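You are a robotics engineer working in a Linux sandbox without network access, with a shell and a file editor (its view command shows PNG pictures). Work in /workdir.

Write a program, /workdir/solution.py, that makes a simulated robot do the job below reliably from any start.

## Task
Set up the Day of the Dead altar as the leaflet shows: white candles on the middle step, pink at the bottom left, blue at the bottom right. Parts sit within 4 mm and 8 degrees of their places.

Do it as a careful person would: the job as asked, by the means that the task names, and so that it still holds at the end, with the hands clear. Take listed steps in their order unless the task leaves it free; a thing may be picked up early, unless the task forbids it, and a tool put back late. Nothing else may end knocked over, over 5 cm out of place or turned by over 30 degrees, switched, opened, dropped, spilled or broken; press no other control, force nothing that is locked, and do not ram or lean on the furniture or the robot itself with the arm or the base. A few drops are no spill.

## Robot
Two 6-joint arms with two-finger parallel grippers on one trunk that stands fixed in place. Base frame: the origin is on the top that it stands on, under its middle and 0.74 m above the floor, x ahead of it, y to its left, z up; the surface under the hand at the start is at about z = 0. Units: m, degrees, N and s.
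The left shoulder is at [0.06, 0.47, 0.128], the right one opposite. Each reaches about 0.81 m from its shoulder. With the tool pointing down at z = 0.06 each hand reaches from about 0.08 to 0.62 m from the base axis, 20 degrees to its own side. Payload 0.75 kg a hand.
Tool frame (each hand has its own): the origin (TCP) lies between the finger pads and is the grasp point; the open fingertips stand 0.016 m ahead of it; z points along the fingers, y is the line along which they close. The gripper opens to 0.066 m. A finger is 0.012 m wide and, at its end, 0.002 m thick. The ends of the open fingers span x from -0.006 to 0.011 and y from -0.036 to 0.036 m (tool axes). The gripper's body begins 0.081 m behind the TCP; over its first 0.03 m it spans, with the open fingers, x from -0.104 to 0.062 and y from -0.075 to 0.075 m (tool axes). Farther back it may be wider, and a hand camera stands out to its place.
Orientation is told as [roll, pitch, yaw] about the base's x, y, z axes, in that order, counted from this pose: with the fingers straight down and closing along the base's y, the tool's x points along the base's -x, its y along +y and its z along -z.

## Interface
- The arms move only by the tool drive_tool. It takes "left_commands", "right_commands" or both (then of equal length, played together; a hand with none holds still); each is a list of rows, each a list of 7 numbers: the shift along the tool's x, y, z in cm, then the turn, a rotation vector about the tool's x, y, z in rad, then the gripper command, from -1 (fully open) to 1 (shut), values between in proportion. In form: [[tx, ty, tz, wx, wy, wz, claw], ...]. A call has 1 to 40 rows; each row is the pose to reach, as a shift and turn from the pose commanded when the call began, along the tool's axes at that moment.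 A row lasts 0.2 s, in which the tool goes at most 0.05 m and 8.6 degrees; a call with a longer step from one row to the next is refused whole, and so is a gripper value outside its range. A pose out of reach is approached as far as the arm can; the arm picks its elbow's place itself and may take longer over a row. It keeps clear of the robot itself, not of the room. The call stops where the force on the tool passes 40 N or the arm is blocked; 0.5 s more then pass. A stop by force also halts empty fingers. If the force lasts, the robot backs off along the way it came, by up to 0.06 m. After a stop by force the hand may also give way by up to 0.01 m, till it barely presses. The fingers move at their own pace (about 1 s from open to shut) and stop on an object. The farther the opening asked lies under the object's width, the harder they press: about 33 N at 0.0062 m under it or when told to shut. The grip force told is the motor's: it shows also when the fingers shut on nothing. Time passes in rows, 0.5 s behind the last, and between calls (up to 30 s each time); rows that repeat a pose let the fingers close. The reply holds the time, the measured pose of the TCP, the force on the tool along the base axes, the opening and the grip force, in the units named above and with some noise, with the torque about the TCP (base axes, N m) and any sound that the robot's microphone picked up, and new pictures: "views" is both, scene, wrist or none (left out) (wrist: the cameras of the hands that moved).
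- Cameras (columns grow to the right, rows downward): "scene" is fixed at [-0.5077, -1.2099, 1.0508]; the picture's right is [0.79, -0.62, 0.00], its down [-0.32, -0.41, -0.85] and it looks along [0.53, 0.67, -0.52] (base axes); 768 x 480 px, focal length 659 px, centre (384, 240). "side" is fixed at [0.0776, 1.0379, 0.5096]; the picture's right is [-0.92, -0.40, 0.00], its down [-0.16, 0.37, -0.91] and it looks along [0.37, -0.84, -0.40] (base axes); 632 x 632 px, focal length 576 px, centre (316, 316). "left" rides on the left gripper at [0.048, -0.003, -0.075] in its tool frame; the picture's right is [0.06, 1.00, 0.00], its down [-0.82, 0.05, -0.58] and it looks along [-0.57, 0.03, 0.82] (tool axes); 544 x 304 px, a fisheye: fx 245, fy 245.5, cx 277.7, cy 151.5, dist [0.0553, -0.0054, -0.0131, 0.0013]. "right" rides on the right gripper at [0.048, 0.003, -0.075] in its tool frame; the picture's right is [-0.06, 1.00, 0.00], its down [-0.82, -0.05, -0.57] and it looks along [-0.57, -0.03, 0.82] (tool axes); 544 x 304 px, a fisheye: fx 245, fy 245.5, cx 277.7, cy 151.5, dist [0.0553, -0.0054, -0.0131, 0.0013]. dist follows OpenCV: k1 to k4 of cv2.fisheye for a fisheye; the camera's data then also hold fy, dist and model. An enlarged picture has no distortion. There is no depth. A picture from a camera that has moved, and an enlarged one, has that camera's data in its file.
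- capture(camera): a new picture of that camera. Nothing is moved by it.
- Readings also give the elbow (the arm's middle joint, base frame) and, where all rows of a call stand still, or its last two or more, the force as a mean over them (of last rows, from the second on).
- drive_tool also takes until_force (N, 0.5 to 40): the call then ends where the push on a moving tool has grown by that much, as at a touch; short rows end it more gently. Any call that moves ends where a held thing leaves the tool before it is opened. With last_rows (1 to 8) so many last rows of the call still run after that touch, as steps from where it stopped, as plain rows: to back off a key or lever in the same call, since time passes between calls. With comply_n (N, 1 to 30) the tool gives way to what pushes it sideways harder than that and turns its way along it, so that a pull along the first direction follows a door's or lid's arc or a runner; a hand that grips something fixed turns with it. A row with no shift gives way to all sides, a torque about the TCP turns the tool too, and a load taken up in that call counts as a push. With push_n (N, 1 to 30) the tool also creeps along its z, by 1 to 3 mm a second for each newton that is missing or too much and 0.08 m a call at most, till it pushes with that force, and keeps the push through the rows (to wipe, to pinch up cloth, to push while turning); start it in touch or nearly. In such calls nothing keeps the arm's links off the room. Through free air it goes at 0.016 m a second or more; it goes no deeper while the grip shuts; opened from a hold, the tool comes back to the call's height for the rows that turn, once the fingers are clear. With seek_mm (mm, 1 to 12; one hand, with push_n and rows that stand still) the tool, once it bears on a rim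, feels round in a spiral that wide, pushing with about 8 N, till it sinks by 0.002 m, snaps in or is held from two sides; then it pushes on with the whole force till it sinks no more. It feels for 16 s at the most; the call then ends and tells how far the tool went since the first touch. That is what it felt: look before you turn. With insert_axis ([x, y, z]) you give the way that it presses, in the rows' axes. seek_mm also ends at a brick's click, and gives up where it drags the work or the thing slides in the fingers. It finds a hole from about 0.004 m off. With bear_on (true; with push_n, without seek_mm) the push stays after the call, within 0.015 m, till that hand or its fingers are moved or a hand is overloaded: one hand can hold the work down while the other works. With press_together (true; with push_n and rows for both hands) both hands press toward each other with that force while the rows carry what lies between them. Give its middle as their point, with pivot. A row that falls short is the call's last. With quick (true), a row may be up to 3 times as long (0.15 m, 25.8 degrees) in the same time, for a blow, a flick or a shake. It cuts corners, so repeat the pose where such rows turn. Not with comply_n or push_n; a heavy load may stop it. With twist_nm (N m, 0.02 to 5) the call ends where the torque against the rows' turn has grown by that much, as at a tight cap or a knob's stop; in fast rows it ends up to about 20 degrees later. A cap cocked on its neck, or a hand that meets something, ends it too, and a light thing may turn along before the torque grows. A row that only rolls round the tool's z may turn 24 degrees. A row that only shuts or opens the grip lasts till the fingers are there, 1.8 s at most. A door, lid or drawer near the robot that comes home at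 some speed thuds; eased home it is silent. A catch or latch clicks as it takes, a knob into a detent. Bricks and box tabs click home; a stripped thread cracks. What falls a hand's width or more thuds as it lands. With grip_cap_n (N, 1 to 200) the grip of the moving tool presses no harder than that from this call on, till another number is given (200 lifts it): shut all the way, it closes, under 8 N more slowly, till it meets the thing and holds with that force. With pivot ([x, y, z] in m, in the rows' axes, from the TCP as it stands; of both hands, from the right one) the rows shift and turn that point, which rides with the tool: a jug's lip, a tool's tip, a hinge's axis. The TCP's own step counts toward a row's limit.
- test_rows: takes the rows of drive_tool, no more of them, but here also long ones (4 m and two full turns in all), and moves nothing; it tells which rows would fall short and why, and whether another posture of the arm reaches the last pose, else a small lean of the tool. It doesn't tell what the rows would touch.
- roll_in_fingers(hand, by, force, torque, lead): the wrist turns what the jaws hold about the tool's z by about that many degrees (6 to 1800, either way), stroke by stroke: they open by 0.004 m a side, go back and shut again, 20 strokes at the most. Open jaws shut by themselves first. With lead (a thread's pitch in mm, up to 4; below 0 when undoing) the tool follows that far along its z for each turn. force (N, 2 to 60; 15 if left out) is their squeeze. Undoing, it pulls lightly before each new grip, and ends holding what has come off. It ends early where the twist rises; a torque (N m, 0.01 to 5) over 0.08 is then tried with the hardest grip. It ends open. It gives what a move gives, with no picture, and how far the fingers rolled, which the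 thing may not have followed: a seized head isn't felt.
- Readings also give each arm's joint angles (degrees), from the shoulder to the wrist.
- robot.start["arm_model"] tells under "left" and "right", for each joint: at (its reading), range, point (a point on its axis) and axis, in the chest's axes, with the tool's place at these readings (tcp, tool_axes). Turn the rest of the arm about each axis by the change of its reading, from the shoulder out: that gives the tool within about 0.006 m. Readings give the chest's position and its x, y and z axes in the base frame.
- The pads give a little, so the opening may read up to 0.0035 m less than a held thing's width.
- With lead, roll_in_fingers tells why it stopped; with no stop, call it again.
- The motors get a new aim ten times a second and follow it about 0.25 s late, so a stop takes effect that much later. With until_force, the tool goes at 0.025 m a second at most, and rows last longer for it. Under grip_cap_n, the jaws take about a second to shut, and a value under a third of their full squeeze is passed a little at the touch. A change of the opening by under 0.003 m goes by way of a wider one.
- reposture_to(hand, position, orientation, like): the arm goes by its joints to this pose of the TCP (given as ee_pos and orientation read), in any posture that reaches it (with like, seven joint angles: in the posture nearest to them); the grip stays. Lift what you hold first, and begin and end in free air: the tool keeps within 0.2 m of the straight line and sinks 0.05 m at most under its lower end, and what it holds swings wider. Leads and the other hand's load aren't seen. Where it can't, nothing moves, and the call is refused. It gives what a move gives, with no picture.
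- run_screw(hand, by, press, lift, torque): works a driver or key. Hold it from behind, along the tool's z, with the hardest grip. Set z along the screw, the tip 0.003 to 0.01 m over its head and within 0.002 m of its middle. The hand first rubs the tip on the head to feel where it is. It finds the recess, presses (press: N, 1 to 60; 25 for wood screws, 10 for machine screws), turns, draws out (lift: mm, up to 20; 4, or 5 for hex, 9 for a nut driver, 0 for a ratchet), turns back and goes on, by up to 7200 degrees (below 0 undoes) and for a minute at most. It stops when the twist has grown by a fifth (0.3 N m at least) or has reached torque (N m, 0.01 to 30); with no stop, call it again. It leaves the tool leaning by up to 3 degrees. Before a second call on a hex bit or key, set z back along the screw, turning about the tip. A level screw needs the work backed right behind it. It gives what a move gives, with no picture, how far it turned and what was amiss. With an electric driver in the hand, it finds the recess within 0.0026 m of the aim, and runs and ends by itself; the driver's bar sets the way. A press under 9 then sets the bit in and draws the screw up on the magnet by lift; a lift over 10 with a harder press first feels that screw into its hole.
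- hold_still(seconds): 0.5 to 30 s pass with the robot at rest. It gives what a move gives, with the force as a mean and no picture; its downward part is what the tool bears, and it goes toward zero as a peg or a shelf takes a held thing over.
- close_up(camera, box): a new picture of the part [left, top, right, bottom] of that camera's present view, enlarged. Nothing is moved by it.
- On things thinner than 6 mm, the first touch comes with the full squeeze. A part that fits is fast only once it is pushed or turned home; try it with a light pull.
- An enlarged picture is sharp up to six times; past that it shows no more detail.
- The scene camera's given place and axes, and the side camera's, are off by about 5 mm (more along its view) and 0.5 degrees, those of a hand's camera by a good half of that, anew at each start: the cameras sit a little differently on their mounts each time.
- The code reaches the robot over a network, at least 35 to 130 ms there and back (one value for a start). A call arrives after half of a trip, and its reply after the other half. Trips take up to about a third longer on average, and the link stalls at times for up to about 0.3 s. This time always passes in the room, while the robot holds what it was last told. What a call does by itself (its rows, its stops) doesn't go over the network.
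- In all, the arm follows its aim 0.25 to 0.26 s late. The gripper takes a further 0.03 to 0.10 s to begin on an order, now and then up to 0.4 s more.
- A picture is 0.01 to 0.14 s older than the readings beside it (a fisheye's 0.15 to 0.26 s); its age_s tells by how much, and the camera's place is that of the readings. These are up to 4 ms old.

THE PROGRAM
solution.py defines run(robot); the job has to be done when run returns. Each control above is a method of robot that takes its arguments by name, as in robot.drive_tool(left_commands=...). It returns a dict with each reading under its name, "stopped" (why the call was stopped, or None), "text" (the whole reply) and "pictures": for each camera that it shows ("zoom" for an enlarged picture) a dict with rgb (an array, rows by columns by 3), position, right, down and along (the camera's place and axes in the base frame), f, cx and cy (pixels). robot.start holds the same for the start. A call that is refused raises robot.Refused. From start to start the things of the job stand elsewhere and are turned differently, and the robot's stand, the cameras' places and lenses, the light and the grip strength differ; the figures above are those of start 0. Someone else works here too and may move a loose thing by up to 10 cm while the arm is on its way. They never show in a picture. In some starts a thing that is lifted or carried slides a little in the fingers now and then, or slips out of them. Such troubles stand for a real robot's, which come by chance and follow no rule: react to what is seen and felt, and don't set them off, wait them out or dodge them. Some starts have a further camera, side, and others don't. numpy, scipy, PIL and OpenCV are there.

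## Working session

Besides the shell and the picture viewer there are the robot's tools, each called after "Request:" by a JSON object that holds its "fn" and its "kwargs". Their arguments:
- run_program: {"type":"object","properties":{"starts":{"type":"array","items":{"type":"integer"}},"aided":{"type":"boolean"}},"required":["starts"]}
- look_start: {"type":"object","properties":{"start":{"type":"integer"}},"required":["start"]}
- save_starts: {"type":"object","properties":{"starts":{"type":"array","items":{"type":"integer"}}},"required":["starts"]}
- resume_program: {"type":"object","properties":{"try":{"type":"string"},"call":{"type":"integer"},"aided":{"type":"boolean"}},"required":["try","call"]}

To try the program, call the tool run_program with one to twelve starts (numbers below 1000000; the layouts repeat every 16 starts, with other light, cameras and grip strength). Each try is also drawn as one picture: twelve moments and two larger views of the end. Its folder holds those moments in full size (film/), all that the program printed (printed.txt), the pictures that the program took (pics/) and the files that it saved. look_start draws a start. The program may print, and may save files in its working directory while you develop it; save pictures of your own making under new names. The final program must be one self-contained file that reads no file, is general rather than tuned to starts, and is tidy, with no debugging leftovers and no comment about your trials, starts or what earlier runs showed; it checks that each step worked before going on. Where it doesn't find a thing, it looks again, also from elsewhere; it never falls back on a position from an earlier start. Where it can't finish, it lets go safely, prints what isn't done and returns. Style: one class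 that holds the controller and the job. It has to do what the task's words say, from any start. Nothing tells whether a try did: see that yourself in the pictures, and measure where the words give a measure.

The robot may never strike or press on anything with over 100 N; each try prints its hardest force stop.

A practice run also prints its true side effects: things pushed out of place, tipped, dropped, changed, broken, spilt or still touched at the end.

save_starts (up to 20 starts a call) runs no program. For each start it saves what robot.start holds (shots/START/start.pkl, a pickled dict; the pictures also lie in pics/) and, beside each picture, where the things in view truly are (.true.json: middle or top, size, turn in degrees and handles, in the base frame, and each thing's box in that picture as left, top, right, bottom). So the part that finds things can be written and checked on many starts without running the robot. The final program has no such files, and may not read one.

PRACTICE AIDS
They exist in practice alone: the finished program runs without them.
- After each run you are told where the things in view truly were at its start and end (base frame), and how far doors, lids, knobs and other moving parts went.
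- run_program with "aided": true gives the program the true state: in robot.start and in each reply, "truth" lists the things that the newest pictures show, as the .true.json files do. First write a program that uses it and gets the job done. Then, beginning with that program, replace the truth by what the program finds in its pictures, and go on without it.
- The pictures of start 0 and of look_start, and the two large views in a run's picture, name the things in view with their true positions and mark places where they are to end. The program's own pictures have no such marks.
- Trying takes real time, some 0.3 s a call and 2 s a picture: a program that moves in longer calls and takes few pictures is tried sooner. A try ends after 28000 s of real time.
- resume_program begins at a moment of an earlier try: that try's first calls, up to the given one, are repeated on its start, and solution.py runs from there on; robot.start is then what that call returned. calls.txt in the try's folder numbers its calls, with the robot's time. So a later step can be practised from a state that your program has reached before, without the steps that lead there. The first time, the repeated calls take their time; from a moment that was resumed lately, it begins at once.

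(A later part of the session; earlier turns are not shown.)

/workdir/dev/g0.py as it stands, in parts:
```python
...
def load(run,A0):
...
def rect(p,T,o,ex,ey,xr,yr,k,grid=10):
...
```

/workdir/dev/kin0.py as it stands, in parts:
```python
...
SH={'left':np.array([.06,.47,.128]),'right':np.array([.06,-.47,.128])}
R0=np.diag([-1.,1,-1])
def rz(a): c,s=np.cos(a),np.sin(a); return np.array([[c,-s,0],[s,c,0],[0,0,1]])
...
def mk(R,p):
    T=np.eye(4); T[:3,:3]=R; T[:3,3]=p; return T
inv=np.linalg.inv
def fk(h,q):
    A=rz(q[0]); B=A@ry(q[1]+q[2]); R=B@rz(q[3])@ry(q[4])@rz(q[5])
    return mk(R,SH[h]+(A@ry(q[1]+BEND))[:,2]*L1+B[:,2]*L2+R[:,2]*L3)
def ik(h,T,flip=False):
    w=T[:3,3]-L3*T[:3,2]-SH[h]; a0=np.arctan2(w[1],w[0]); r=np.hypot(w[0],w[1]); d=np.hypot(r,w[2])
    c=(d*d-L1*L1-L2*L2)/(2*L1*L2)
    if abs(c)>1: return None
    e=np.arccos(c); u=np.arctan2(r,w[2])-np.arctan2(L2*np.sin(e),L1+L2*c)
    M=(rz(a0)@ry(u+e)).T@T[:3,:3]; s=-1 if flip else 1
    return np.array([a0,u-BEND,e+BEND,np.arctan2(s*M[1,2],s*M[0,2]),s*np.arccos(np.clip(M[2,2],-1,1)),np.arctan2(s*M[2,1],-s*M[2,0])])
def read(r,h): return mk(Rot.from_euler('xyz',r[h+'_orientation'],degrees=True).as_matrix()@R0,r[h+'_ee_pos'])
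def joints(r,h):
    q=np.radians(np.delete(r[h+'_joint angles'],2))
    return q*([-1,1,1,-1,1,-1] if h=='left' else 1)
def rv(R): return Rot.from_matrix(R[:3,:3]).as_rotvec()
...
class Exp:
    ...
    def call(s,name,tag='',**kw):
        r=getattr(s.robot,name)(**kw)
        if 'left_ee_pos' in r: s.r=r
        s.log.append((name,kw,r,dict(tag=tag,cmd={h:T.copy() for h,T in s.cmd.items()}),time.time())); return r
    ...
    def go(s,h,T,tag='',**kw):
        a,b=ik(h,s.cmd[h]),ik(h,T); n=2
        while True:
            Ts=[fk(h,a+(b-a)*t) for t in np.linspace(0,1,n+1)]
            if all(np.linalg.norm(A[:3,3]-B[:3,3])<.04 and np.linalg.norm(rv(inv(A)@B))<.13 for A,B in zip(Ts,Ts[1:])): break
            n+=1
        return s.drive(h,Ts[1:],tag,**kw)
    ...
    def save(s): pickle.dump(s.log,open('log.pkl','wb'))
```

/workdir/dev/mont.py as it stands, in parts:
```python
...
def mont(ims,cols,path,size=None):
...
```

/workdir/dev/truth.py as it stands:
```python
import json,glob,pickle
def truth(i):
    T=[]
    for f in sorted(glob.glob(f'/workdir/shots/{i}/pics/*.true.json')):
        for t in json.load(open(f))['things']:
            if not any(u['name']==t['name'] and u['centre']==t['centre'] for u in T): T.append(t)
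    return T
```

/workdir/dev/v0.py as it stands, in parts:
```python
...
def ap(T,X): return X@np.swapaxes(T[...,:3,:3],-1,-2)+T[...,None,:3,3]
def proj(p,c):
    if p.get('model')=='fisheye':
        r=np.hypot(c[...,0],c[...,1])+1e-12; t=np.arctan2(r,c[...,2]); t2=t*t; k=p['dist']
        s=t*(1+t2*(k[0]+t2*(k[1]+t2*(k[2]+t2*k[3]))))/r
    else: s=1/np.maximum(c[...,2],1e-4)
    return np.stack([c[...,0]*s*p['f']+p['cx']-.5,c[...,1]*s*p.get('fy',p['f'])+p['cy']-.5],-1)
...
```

View /tmp/b.png

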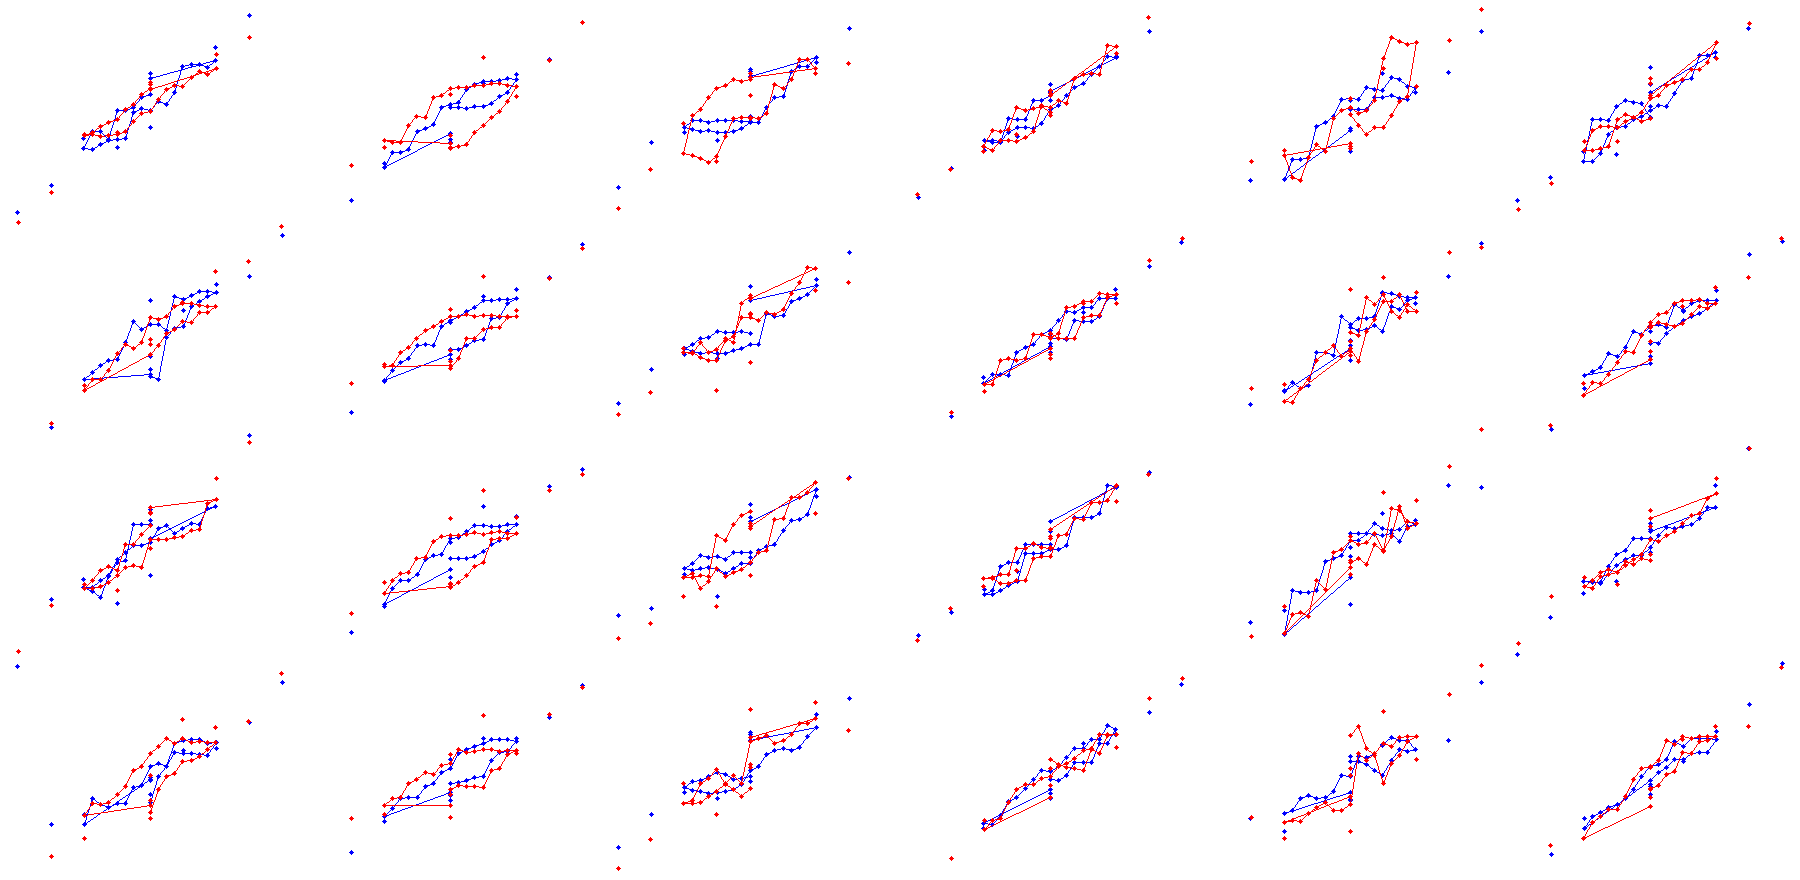

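View /tmp/a.png

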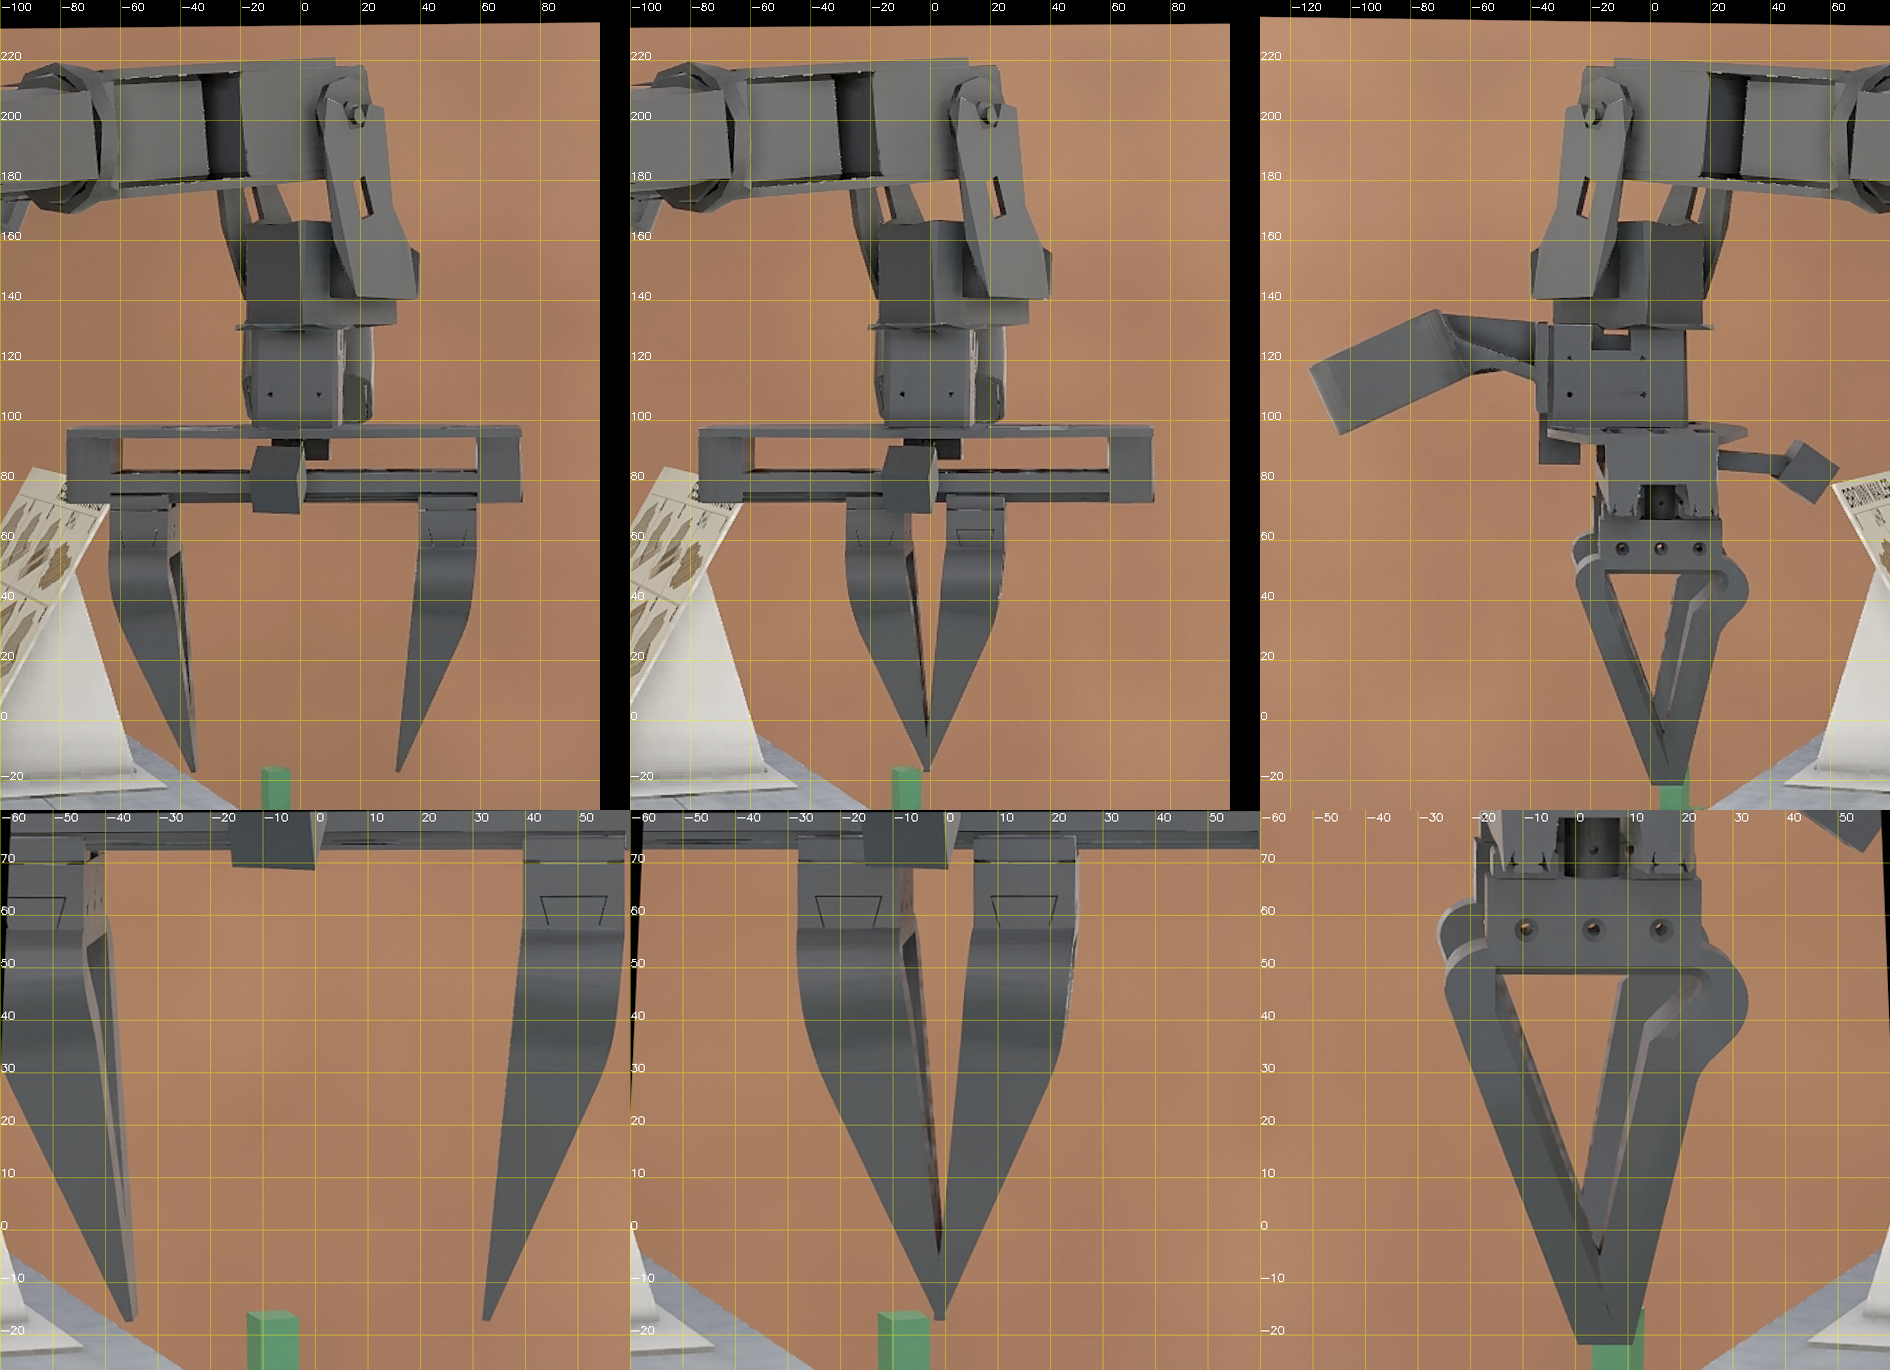

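```bash
cd /workdir/dev; python3 -c "
from g0 import *
L=pickle.load(open('../runs/006_start9/log.pkl','rb'))
D=[(r,m) for n,kw,r,m,_ in L[1:] if m['tag']=='id'][37:63]
h='right'; q0=ik(h,D[0][1]['cmd'][h])
for r,m in D:
    q=ik(h,read(r,h)); T=fk(h,q); J=np.stack([np.r_[(fk(h,q+d)-T)[:3,3],rv(fk(h,q+d)@inv(T))]/1e-6 for d in np.eye(6)*1e-6],1)
    print(np.degrees(ik(h,m['cmd'][h])-q0),np.degrees(q-q0),np.degrees(joints(r,h)-q0).round(1),(J.T@np.r_[r[h+'_wrist_force'],r[h+'_wrist_torque']]).round(1))
"
```

```text
[0. 0. 0. 0. 0. 0.] [-0.34  0.37  0.65 -0.33  0.18 -0.48] [-0.3  0.5  0.5 -0.3  0.3 -0.5] [ 0.4  0.3  1.7 -0.2  1.2  0. ]
[ 0.06  0.21 -0.15  0.15  0.09  0.13] [-0.21  0.49  0.56 -0.09  0.23 -0.16] [-0.2  0.6  0.5 -0.1  0.3 -0.2] [-0.   0.3  1.4 -0.3  1.1 -0. ]
[ 0.12  0.43 -0.3   0.3   0.18  0.25] [-0.13  0.48  0.58 -0.09  0.2  -0.09] [-0.2  0.6  0.4 -0.1  0.3 -0.1] [ 0.4  0.5  1.5 -0.2  1.1 -0. ]
[ 0.19  0.64 -0.45  0.45  0.26  0.38] [-0.14  1.06  0.08  0.14  0.35  0.21] [-0.1  1.2 -0.1  0.1  0.5  0.2] [ 0.2  0.6  1.7 -0.3  1.  -0. ]
[ 0.25  0.85 -0.6   0.6   0.35  0.5 ] [ 0.12  1.13 -0.05  0.11  0.45  0.5 ] [ 0.1  1.2 -0.1  0.2  0.5  0.4] [ 0.3  0.3  1.3 -0.2  0.9 -0. ]
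[ 0.31  1.06 -0.75  0.75  0.44  0.63] [ 0.19  1.25 -0.03  0.16  0.37  0.55] [ 0.2  1.4 -0.3  0.2  0.5  0.5] [ 0.4  0.6  2.2 -0.3  1.5 -0. ]
[ 0.38  1.28 -0.9   0.9   0.53  0.75] [ 0.22  1.4  -0.1   0.27  0.39  0.72] [ 0.2  1.5 -0.3  0.3  0.5  0.7] [ 0.2  0.3  1.5 -0.3  1.2  0. ]
[ 0.44  1.49 -1.05  1.05  0.61  0.88] [ 0.39  1.91 -0.65  0.51  0.63  1.13] [ 0.4  2.  -0.8  0.6  0.7  1.1] [ 0.5  0.2  1.7 -0.1  1.3  0.1]
[ 0.5  1.7 -1.2  1.2  0.7  1. ] [ 0.44  1.91 -0.64  0.59  0.6   0.99] [ 0.4  2.  -0.8  0.6  0.7  0.9] [-0.2 -0.2  0.2 -0.2  0.4  0. ]
[ 0.44  1.49 -1.05  1.05  0.61  0.88] [ 0.46  1.95 -0.7   0.59  0.62  1.02] [ 0.4  2.  -0.8  0.6  0.6  0.9] [-0.2 -0.7 -0.2 -0.1  0.2  0. ]
[ 0.38  1.28 -0.9   0.9   0.53  0.75] [ 0.47  1.98 -0.74  0.6   0.65  0.93] [ 0.4  2.  -0.8  0.7  0.6  0.9] [ 0.1  0.1  0.2 -0.1  0.1 -0. ]
[ 0.31  1.06 -0.75  0.75  0.44  0.63] [ 0.43  1.96 -0.68  0.68  0.6   0.8 ] [ 0.4  2.  -0.8  0.7  0.6  0.8] [-0.2  0.  -0.3  0.  -0.4 -0. ]
[ 0.25  0.85 -0.6   0.6   0.35  0.5 ] [ 0.37  1.84 -0.32  0.62  0.35  0.53] [ 0.4  2.  -0.5  0.7  0.5  0.5] [-0.3 -0.1 -1.1  0.1 -0.8  0. ]
[ 0.19  0.64 -0.45  0.45  0.26  0.38] [ 0.3   1.84 -0.31  0.62  0.38  0.47] [ 0.3  2.  -0.5  0.6  0.5  0.4] [-0.1 -0.6 -1.6  0.3 -0.9 -0. ]
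[ 0.12  0.43 -0.3   0.3   0.18  0.25] [ 0.3   1.87 -0.25  0.19  0.37  0.42] [ 0.3  2.  -0.4  0.2  0.5  0.4] [-0.5 -0.4 -1.4  0.1 -1.   0. ]
[ 0.06  0.21 -0.15  0.15  0.09  0.13] [0.23 1.85 0.03 0.19 0.19 0.17] [ 0.2  2.  -0.2  0.2  0.3  0.1] [-0.4  0.1 -1.5  0.1 -1.3  0. ]
[0. 0. 0. 0. 0. 0.] [0.18 1.8  0.03 0.13 0.17 0.11] [ 0.2  1.9 -0.2  0.2  0.3  0.1] [-0.6  0.6 -1.2 -0.1 -1.4  0. ]
[-0.06 -0.21  0.15 -0.15 -0.09 -0.12] [ 0.13  1.38  0.25 -0.31  0.01 -0.08] [ 0.1  1.5  0.1 -0.2  0.1 -0.1] [-0.2 -0.1 -2.2  0.3 -1.7  0. ]
[-0.12 -0.42  0.3  -0.3  -0.17 -0.25] [ 0.1   1.39  0.24 -0.31  0.02 -0.12] [ 0.1  1.5  0.1 -0.3  0.1 -0.2] [-0.2 -0.3 -1.7  0.3 -1.2 -0. ]
[-0.19 -0.64  0.45 -0.45 -0.26 -0.38] [ 0.09  1.27  0.31 -0.36 -0.01 -0.15] [ 0.   1.4  0.2 -0.3  0.1 -0.3] [-0.4  0.1 -2.1  0.3 -1.8  0. ]
[-0.25 -0.85  0.6  -0.6  -0.35 -0.5 ] [-0.17  1.16  0.38 -0.47 -0.02 -0.44] [-0.2  1.3  0.2 -0.4  0.1 -0.4] [-0.4  0.  -2.   0.2 -1.7  0. ]
[-0.31 -1.06  0.75 -0.75 -0.44 -0.62] [-0.16  0.64  0.67 -0.75 -0.32 -0.56] [-0.2  0.7  0.6 -0.7 -0.3 -0.6] [-0.2 -0.2 -2.   0.3 -1.4 -0. ]
[-0.38 -1.27  0.9  -0.9  -0.52 -0.75] [-0.28  0.54  0.8  -0.73 -0.44 -0.71] [-0.3  0.6  0.7 -0.7 -0.4 -0.7] [-0.5 -0.1 -2.   0.2 -1.6 -0. ]
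[-0.44 -1.49  1.05 -1.05 -0.61 -0.87] [-0.3   0.5   0.79 -1.14 -0.42 -0.84] [-0.3  0.6  0.7 -1.1 -0.4 -0.9] [-0.3 -0.3 -1.8  0.3 -1.3  0. ]
[-0.5 -1.7  1.2 -1.2 -0.7 -1. ] [-0.38  0.23  0.86 -1.17 -0.43 -0.91] [-0.4  0.4  0.7 -1.1 -0.4 -1. ] [-0.4  0.2 -1.7  0.1 -1.6  0. ]
[0. 0. 0. 0. 0. 0.] [-0.11  0.23  0.87 -0.49 -0.18 -0.17] [-0.1  0.4  0.7 -0.4 -0.1 -0.2] [ 0.3  0.7  1.7 -0.3  0.9 -0. ]
```

```bash
cd /workdir/dev; cat > e4.py <<'E'
def run(robot):
    e=Exp(robot); t0=time.time()
    def both(qs,tag):
        kw={}
        for h in SH:
            I=inv(e.cmd[h]); m=np.array([-1,1,1,-1,1,-1]) if h=='left' else 1
            kw[h+'_commands']=[[*map(float,(I@fk(h,q*m))[:3,3]*100),*map(float,rv(I@fk(h,q*m))),-1] for q in qs]; e.cmd[h]=fk(h,qs[-1]*m)
        e.call('drive_tool',tag,**kw)
    try:
        for h in SH:
            T=fk(h,np.radians([0,-20,85,0,110,0])); e.cmd[h]=T
            e.call('reposture_to','rep',hand=h,position=T[:3,3].tolist(),orientation=Rot.from_matrix(T[:3,:3]@R0).as_euler('xyz',degrees=True).tolist())
        rng=np.random.default_rng(1); b=np.radians([.25,.85,.6,.45,.35,.35])
        q=np.radians([42,10,72,10,85,0])
        for h in SH: e.go(h,fk(h,(q-[0,.3,0,0,0,0])*([-1,1,1,-1,1,-1] if h=='left' else 1)),'go'); e.go(h,fk(h,q*([-1,1,1,-1,1,-1] if h=='left' else 1)),'go')
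        alt=lambda a,n:list(np.linspace(a,0,n)*(-1)**np.arange(n))
        W=dict(none=[0],d2=alt(2,8),d15=alt(1.5,14),d1=alt(1,10),slow=list(np.repeat(alt(1.5,7),2)),one=[3,3,2,1,0],oneslow=[3]+list(np.linspace(3,0,9)),step=[2.5,2.5,0,0],hold=[0]*30)
        for name,w in W.items():
            for k in range(12):
                d=b*rng.uniform(-.5,.5,6); both([q+d+b*x for x in w],name)
        for a in (.3,-.3,.5,-.5,.7,-.7,.9,-.9,1.2,-1.2):
            for n in (1,3,8):
                both([q+b*x for x in W['d15']],'zero'); both([q+b*a]*n+[q],('pulse',a,n))
    finally: e.save()
    print('t',t0,time.time())
E
cat kin0.py e4.py > ../solution.py
cat > a10.py <<'E'
from g0 import *
import glob
L=pickle.load(open(sorted(glob.glob('../runs/*/log.pkl'))[-1],'rb'))[1:]
for name in 'none d2 d15 d1 slow one oneslow step hold zero'.split():
    for h in SH:
        D=[(read(r,h),m['cmd'][h]) for n,kw,r,m,_ in L if m['tag']==name]
        E=np.degrees([ik(h,a)-ik(h,b) for a,b in D]); P=np.array([(a-b)[:3,3]*1000 for a,b in D])
        print(name,h,'mean',E.mean(0),'sd',E.std(0),P.mean(0),P.std(0))
for a,b in zip(L,L[1:]):
    if b[3]['tag'][0]=='pulse': print(b[3]['tag'],*[np.degrees(ik(h,read(b[2],h))-ik(h,read(a[2],h))) for h in SH],round(b[4]-a[4],1))
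E
```

```text
(no output)
```

Request:
{"fn": "run_program", "kwargs": {"starts": [9], "aided": true}}

```text
start 9: the program ran to its end; ended at 459 s after 174 calls; force stops 0; side effects: none; picture: runs/007_start9/film.png
truly, at the start (base frame, m): wooden cross middle [0.487, -0.3, 0.084], turned -92.0 degrees; clay candlestick middle [0.286, 0.525, 0.022], turned 34.0 degrees; altar candle middle [0.415, -0.222, 0.052], turned -92.0 degrees; clay candlestick middle [0.292, 0.303, 0.022], turned 14.0 degrees; altar candle middle [0.411, -0.322, 0.052], turned -92.0 degrees; clay candlestick middle [0.249, 0.443, 0.022], turned -162.0 degrees; altar candle middle [0.409, -0.371, 0.052], turned -92.0 degrees; clay candlestick middle [0.115, 0.223, 0.022], turned 26.0 degrees; altar candle middle [0.413, -0.272, 0.052], turned -92.0 degrees; bud vase middle [0.426, 0.422, 0.029], turned 85.0 degrees; paper marigold middle [0.529, -0.113, 0.013], turned -179.0 degrees; bud vase middle [0.381, 0.539, 0.029], turned -93.0 degrees; paper marigold middle [0.577, -0.174, 0.013], turned 160.0 degrees; cane arch middle [0.528, 0.453, 0.117], turned -90.0 degrees; vine ring middle [0.428, 0.319, 0.008], turned -98.0 degrees; gourd bowl middle [0.217, -0.34, 0.021], turned 87.0 degrees
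truly, at the end (base frame, m): wooden cross middle [0.487, -0.3, 0.084], turned -92.0 degrees; clay candlestick middle [0.286, 0.525, 0.022], turned 34.0 degrees; altar candle middle [0.415, -0.222, 0.052], turned -92.0 degrees; clay candlestick middle [0.292, 0.303, 0.022], turned 14.0 degrees; altar candle middle [0.411, -0.322, 0.052], turned -92.0 degrees; clay candlestick middle [0.249, 0.443, 0.022], turned -162.0 degrees; altar candle middle [0.409, -0.371, 0.052], turned -92.0 degrees; clay candlestick middle [0.115, 0.223, 0.022], turned 26.0 degrees; altar candle middle [0.413, -0.272, 0.052], turned -92.0 degrees; bud vase middle [0.426, 0.422, 0.029], turned 85.0 degrees; paper marigold middle [0.529, -0.113, 0.013], turned -179.0 degrees; bud vase middle [0.381, 0.539, 0.029], turned -93.0 degrees; paper marigold middle [0.577, -0.174, 0.013], turned 160.0 degrees; cane arch middle [0.528, 0.453, 0.117], turned -90.0 degrees; vine ring middle [0.428, 0.319, 0.008], turned -98.0 degrees; gourd bowl middle [0.217, -0.34, 0.021], turned 87.0 degrees
t 1798039091.4718764 1798039279.318195
```

```bash
cd /workdir/dev; python3 a10.py
```

```text
none left mean [-0.08  0.68  0.49  0.11  0.08 -0.07] sd [0.1  0.27 0.15 0.15 0.12 0.09] [-0.23 -0.16 -8.42] [0.74 1.04 1.57]
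none right mean [ 0.15  0.58  0.53 -0.09  0.07  0.14] sd [0.1  0.3  0.21 0.15 0.19 0.1 ] [-0.88  0.35 -7.81] [1.29 0.71 1.85]
d2 left mean [0.02 1.02 0.58 0.08 0.03 0.06] sd [0.12 0.15 0.24 0.08 0.14 0.16] [  0.75  -0.15 -11.56] [0.93 0.71 1.06]
d2 right mean [ 0.08  1.03  0.46 -0.05  0.14  0.09] sd [0.09 0.13 0.15 0.05 0.08 0.16] [  0.11   0.7  -11.02] [0.59 0.45 1.55]
d15 left mean [-0.05  0.93  0.55  0.12  0.   -0.03] sd [0.06 0.15 0.25 0.09 0.15 0.12] [  0.47  -0.36 -10.74] [0.44 0.45 1.42]
d15 right mean [ 0.07  0.88  0.58 -0.07 -0.05  0.14] sd [0.08 0.11 0.15 0.07 0.2  0.15] [  0.21   0.58 -10.43] [0.43 0.45 0.97]
d1 left mean [-0.06  0.99  0.67  0.09 -0.12 -0.05] sd [0.06 0.23 0.17 0.06 0.14 0.13] [  0.51  -0.73 -11.79] [0.83 0.61 1.78]
d1 right mean [ 0.08  0.94  0.56 -0.07 -0.04  0.11] sd [0.06 0.21 0.17 0.09 0.11 0.12] [  0.29   0.78 -10.77] [0.53 0.63 1.9 ]
slow left mean [-0.08  0.88  0.61  0.17 -0.13 -0.07] sd [0.07 0.1  0.15 0.1  0.16 0.14] [  0.52  -0.57 -10.63] [0.76 0.55 0.92]
slow right mean [ 0.05  0.85  0.58 -0.1  -0.15  0.16] sd [0.11 0.16 0.14 0.08 0.12 0.12] [  0.61   0.62 -10.14] [0.75 0.71 1.13]
one left mean [-0.26  1.67  0.95  0.04  0.08 -0.26] sd [0.11 0.17 0.17 0.11 0.14 0.18] [ -0.85  -1.86 -18.9 ] [0.72 0.62 0.96]
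one right mean [0.13 1.64 0.94 0.21 0.15 0.09] sd [0.06 0.18 0.29 0.08 0.17 0.1 ] [ -0.84   1.58 -18.5 ] [0.79 0.53 0.73]
oneslow left mean [-0.19  1.71  0.91 -0.03  0.05 -0.1 ] sd [0.1  0.16 0.22 0.08 0.15 0.13] [ -0.37  -1.81 -18.96] [0.52 0.69 0.77]
oneslow right mean [0.21 1.71 0.7  0.04 0.12 0.08] sd [0.07 0.12 0.27 0.09 0.14 0.12] [ -0.24   2.17 -17.76] [0.54 0.53 0.8 ]
step left mean [-0.26  1.74  0.77  0.03  0.06 -0.32] sd [0.17 0.21 0.3  0.09 0.16 0.22] [ -0.31  -2.34 -18.37] [1.1  1.04 0.84]
step right mean [ 0.26  1.46  1.24  0.17 -0.1   0.24] sd [0.1  0.19 0.2  0.13 0.16 0.1 ] [ -1.8    1.9  -18.73] [0.7  0.86 0.9 ]
hold left mean [-0.14  1.1   0.52  0.15 -0.13 -0.13] sd [0.06 0.34 0.15 0.12 0.21 0.14] [  0.73  -1.39 -11.79] [0.58 0.79 2.85]
hold right mean [ 0.09  0.96  0.66  0.08 -0.09  0.01] sd [0.07 0.33 0.25 0.11 0.17 0.16] [ -0.23   1.16 -11.37] [0.5  0.72 2.32]
zero left mean [-0.11  0.86  0.8   0.14 -0.23 -0.08] sd [0.06 0.1  0.13 0.05 0.16 0.12] [  0.11  -0.65 -11.43] [0.49 0.43 0.88]
zero right mean [ 0.11  0.84  0.7  -0.07 -0.17  0.09] sd [0.07 0.12 0.12 0.06 0.14 0.16] [  0.01   0.82 -10.67] [0.57 0.44 0.72]
('pulse', 0.3, 1) [ 0.01 -0.   -0.01 -0.02  0.13  0.09] [0. 0. 0. 0. 0. 0.] 0.7
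('pulse', 0.3, 3) [-0.    0.01 -0.02 -0.    0.21 -0.04] [ 0.12 -0.04  0.05 -0.04 -0.05  0.21] 0.6
('pulse', 0.3, 8) [-0.    0.01  0.01  0.   -0.13  0.02] [-0.    0.03 -0.09 -0.08  0.09  0.42] 0.8
('pulse', -0.3, 1) [ 0.01 -0.01 -0.02 -0.02  0.05  0.1 ] [ 0.09  0.05 -0.16 -0.12 -0.1   0.09] 0.4
('pulse', -0.3, 3) [ 0.03 -0.07  0.01  0.1  -0.14  0.04] [-0.01 -0.01 -0.03  0.    0.04 -0.  ] 0.8
('pulse', -0.3, 8) [ 0.   -0.06 -0.01  0.2  -0.03 -0.01] [-0.03 -0.03  0.07  0.01 -0.32 -0.09] 0.9
('pulse', 0.5, 1) [ 0.   -0.    0.02 -0.   -0.02  0.  ] [-0.04  0.    0.2   0.09 -0.12  0.03] 0.4
('pulse', 0.5, 3) [ 0.03  0.02  0.02 -0.11  0.17  0.01] [-0.    0.04 -0.05  0.    0.11  0.02] 0.6
('pulse', 0.5, 8) [-0.06 -0.01  0.16  0.01 -0.05 -0.05] [-0.08  0.01  0.19  0.34  0.03 -0.2 ] 1.1
('pulse', -0.5, 1) [ 0.02  0.14 -0.32 -0.    0.08  0.01] [-0.03  0.01 -0.02  0.03  0.03 -0.13] 0.4
('pulse', -0.5, 3) [ 0.03 -0.06 -0.03  0.1  -0.1   0.04] [ 0.03 -0.   -0.27 -0.01 -0.04  0.02] 0.6
('pulse', -0.5, 8) [-0.01 -0.03 -0.08  0.11 -0.18  0.02] [-0.03 -0.02  0.27 -0.01 -0.36  0.01] 0.9
('pulse', 0.7, 1) [ 0.01 -0.06 -0.04 -0.28  0.37 -0.13] [ 0.01 -0.04  0.07  0.06 -0.08 -0.31] 0.6
('pulse', 0.7, 3) [ 0.01 -0.01  0.03 -0.1   0.28 -0.03] [ 0.02 -0.03  0.14  0.28  0.26  0.14] 0.5
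('pulse', 0.7, 8) [-0.06  0.03  0.08 -0.07  0.27 -0.2 ] [ 0.17  0.15 -0.    0.19  0.24  0.1 ] 0.9
('pulse', -0.7, 1) [-0.01 -0.04 -0.23  0.21  0.36 -0.09] [ 0.   -0.02  0.23  0.   -0.2  -0.04] 0.4
('pulse', -0.7, 3) [ 0.19  0.06 -0.09  0.06  0.16  0.15] [-0.1  -0.08  0.06 -0.04 -0.31  0.15] 0.6
('pulse', -0.7, 8) [ 0.28 -0.05 -0.26  0.07  0.05  0.17] [-0.03 -0.06 -0.19  0.    0.14 -0.5 ] 0.8
('pulse', 0.9, 1) [-0.06  0.07 -0.17  0.03  0.26 -0.21] [ 0.07  0.05 -0.02  0.17  0.13  0.18] 0.4
('pulse', 0.9, 3) [ 0.05  0.03  0.21 -0.19  0.25 -0.08] [ 0.04  0.11  0.16  0.28 -0.1   0.1 ] 0.5
('pulse', 0.9, 8) [-0.13  0.    0.23 -0.16  0.12 -0.24] [-0.01  0.04  0.37  0.27 -0.04  0.16] 0.8
('pulse', -0.9, 1) [ 0.04 -0.01 -0.12  0.07  0.05  0.12] [ 0.02  0.01 -0.14 -0.41  0.03  0.06] 0.4
('pulse', -0.9, 3) [ 0.08  0.06 -0.72  0.07  0.19  0.14] [-0.06  0.02 -0.66 -0.28  0.06 -0.12] 0.5
('pulse', -0.9, 8) [-0.   -0.06 -0.55  0.19  0.03  0.08] [ 0.03  0.01 -0.82 -0.3   0.12 -0.02] 0.9
('pulse', 1.2, 1) [ 0.01  0.01 -0.03 -0.28  0.1  -0.08] [0.03 0.05 0.08 0.18 0.14 0.13] 0.4
('pulse', 1.2, 3) [-0.3   0.13  0.04 -0.03 -0.04 -0.39] [ 0.11  0.42  0.1   0.27  0.43 -0.24] 0.8
('pulse', 1.2, 8) [-0.16  0.32  0.15 -0.28 -0.19 -0.11] [0.07 0.2  0.24 0.04 0.19 0.41] 0.9
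('pulse', -1.2, 1) [ 0.12 -0.28 -0.05  0.24 -0.2  -0.17] [-0.25 -0.21 -0.    0.07 -0.22 -0.39] 0.5
('pulse', -1.2, 3) [ 0.04 -0.19 -0.11  0.07 -0.18  0.17] [-0.21 -0.27 -0.46 -0.23  0.2  -0.35] 0.5
('pulse', -1.2, 8) [ 0.09 -0.06 -0.44  0.07 -0.16  0.21] [-0.18 -0.12 -0.48 -0.27 -0.07 -0.16] 0.9
```

```bash
cd /workdir/dev; cat > a11.py <<'E'
from g0 import *
cams,pics=load('005_start1',[.1278,.0224,0]); Z=np.array([0,0,1.]); ims=[]
g=lambda n,c:[(t,p) for t,k,p,_ in pics if k==c and (t[0]==n or t==n)]
e=lambda a:np.array([np.cos(np.radians(a)),np.sin(np.radians(a)),0])
t,p=g('cane arch','scene')[0]; a=rect(p,cams['scene'],[.412,.345,0],e(-89),Z,(-160,160),(-10,240),3,20)
t,p=g('wooden cross','scene')[0]; b=rect(p,cams['scene'],[.377,-.361,0]-.006*e(-13),e(-103),Z,(-50,50),(10,170),4.6,10)
t,p=g('full','scene')[0]; c=rect(p,cams['scene'],[.377,-.361,.03],e(-103),e(-13),(-130,130),(-120,50),2.2,20)
d=rect(p,cams['scene'],[.412,.345,.04],e(-89),e(1),(-160,100),(-80,80),2.2,20)
t,p=g('tamal','side')[0]; f=cv2.resize(p['rgb'],(450,450)); t,p=g('tamal','scene')[0]; h=rect(p,cams['scene'],[.19,.235,.022],e(-90),e(0),(-45,45),(-45,45),5,10)
cams,pics=load('005_start4',[.2315,.1205,0]); t,p=g('full','side')[0]; i=p['rgb'][:450]; t,p=g('paper marigold','scene')[0]; j=p['rgb'][:450,150:610]
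M=np.zeros((1200,2000,3),'u1')
for im,x,y in((a,0,0),(b,960,0),(c,1420,0),(d,1420,380),(f,0,750),(h,450,750),(i,900,750),(j,1535,750)): M[y:y+im.shape[0],x:x+im.shape[1]]=im
cv2.imwrite('/tmp/a.png',M[...,::-1])
E
python3 a11.py
```

```text
(no output)
```

View /tmp/a.png

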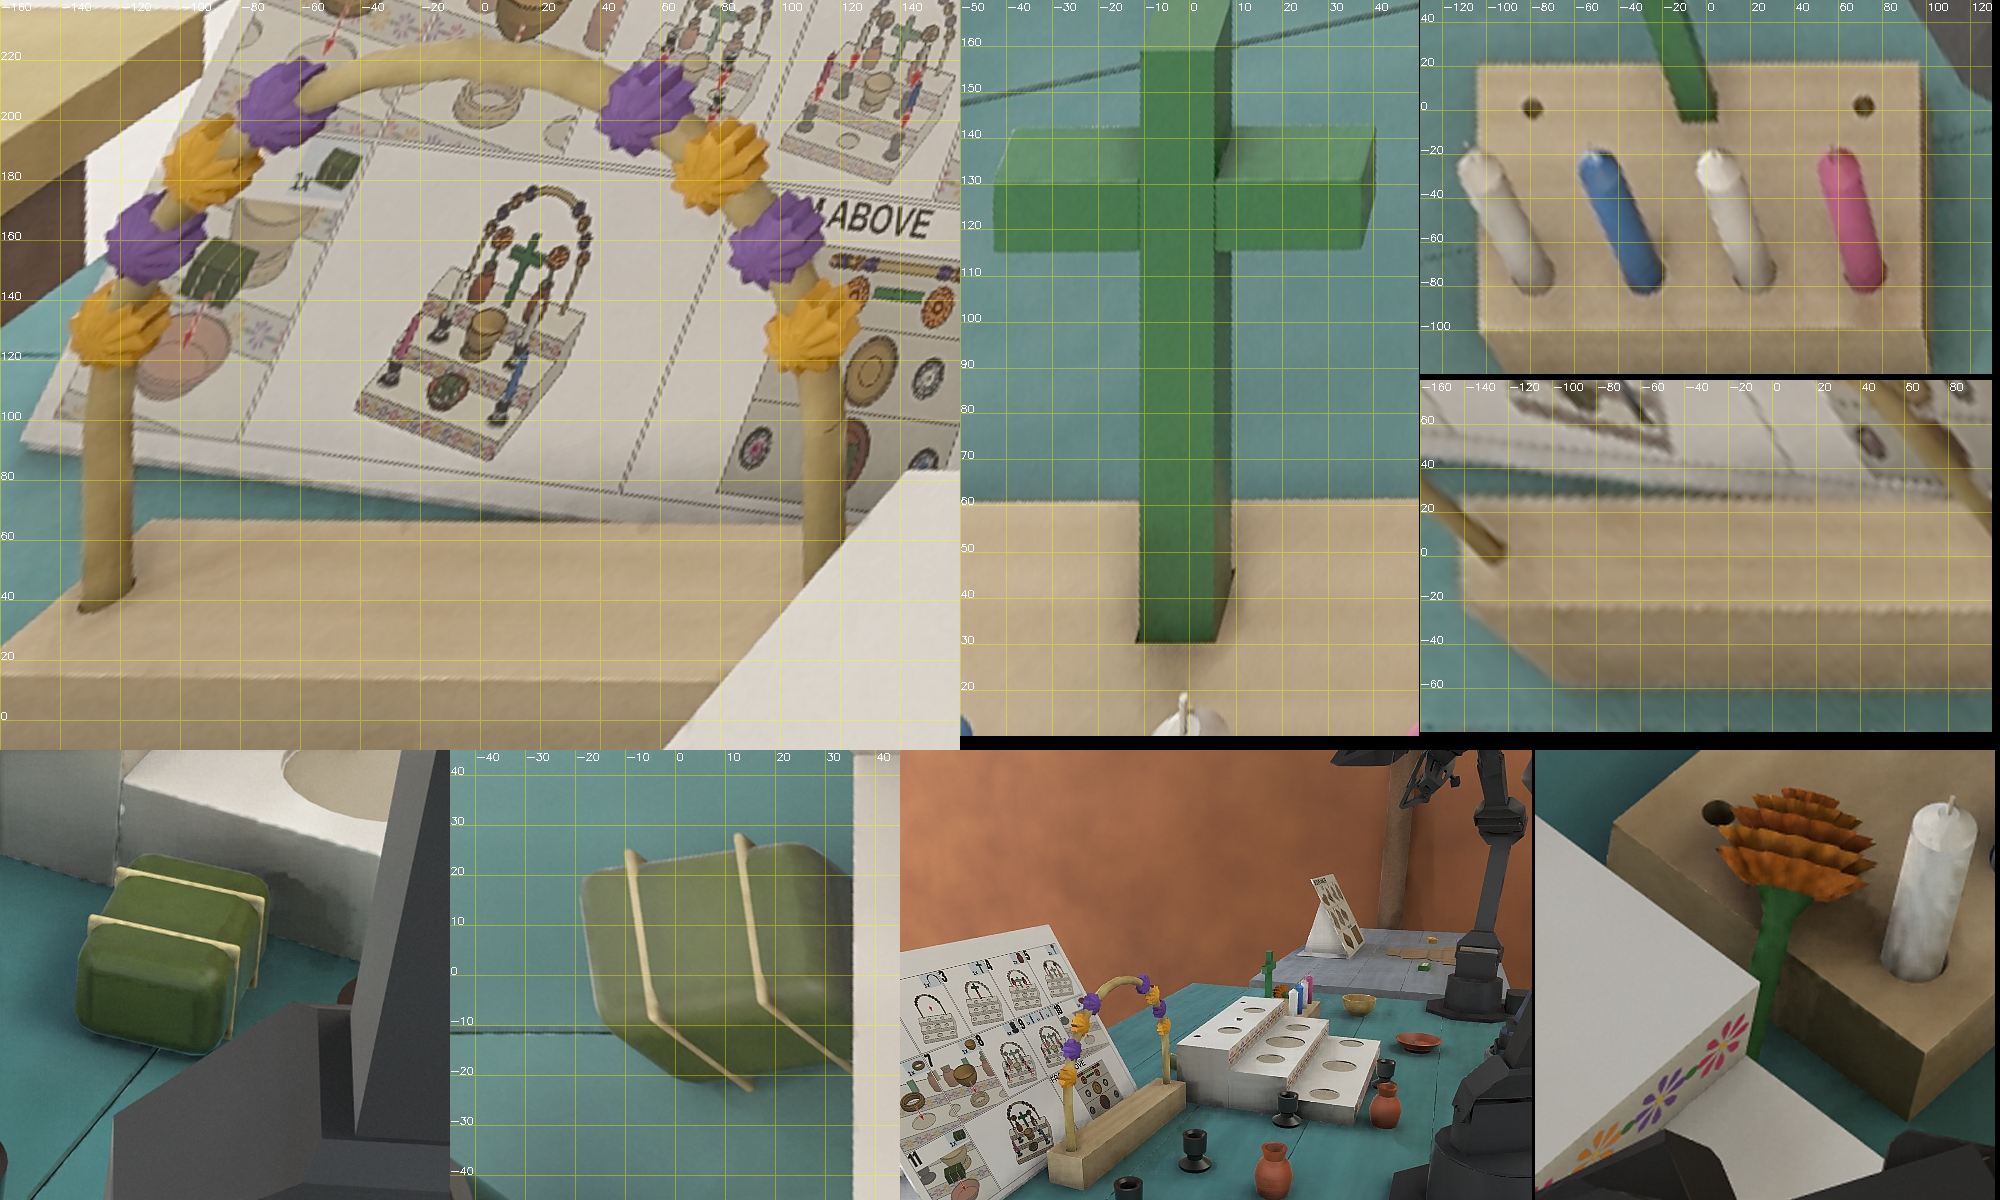

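```bash
cd /workdir/dev
cat > a12.py <<'E'
from g0 import *
import json
cams,pics=load('005_start1',[.1278,.0224,0]); p=json.load(open('../runs/002_start1/pics/001_zoom.json')); T=cams['scene']
def hit(u,z,p=p,T=T):
    d=T[:3,:3]@[(u[0]-p['cx'])/p['f'],(u[1]-p['cy'])/p['f'],1]; return T[:3,3]+d*(z-T[2,3])/d[2]
def pts(x):
    a,b,yaw,w,h,t=x; return ap(mk(rz(yaw),[a,b,0.002]),np.array([[0,w,0],[h*np.sin(t),w,h*np.cos(t)],[h*np.sin(t),-w,h*np.cos(t)],[0,-w,0]]))
def f(x):
    u=proj(p,ap(inv(T),pts(x))); d=u[3]-u[2]; e=u[3]-u[0]; c=lambda a,b:a[0]*b[1]-a[1]*b[0]
    return np.r_[(u[:3]-[(174,303),(243,3),(583,129)]).ravel(),c(d/np.linalg.norm(d),[490,436]-u[2]),c(e/np.linalg.norm(e),[380,405]-u[0])]
r=least_squares(f,[.47,.35,0,.2,.3,.4]); print(r.x*1000,r.fun); L=inv(mk(rz(r.x[2]),[*r.x[:2],0]))
print(ap(L,np.array([hit((612,370),0),hit((541,341),0),hit((500,442),0)]))*1000)
S=[pickle.load(open(f'../shots/{i}/start.pkl','rb')) for i in (6,12,15,13)]
mont([S[0]['pictures']['scene']['rgb'],S[1]['pictures']['side']['rgb'],S[2]['pictures']['side']['rgb']],3,'/tmp/a.png',(640,520))
E
python3 a12.py
```

```text
[484.88 406.69 -84.38 210.1  298.91 527.19] [ 1.21 -1.53 -0.92  1.5   0.94 -1.23 -0.5  -1.65]
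[[ 182.55 -216.56    0.  ]
 [ 178.34 -130.81    0.  ]
 [  31.02 -203.7     0.  ]]
```

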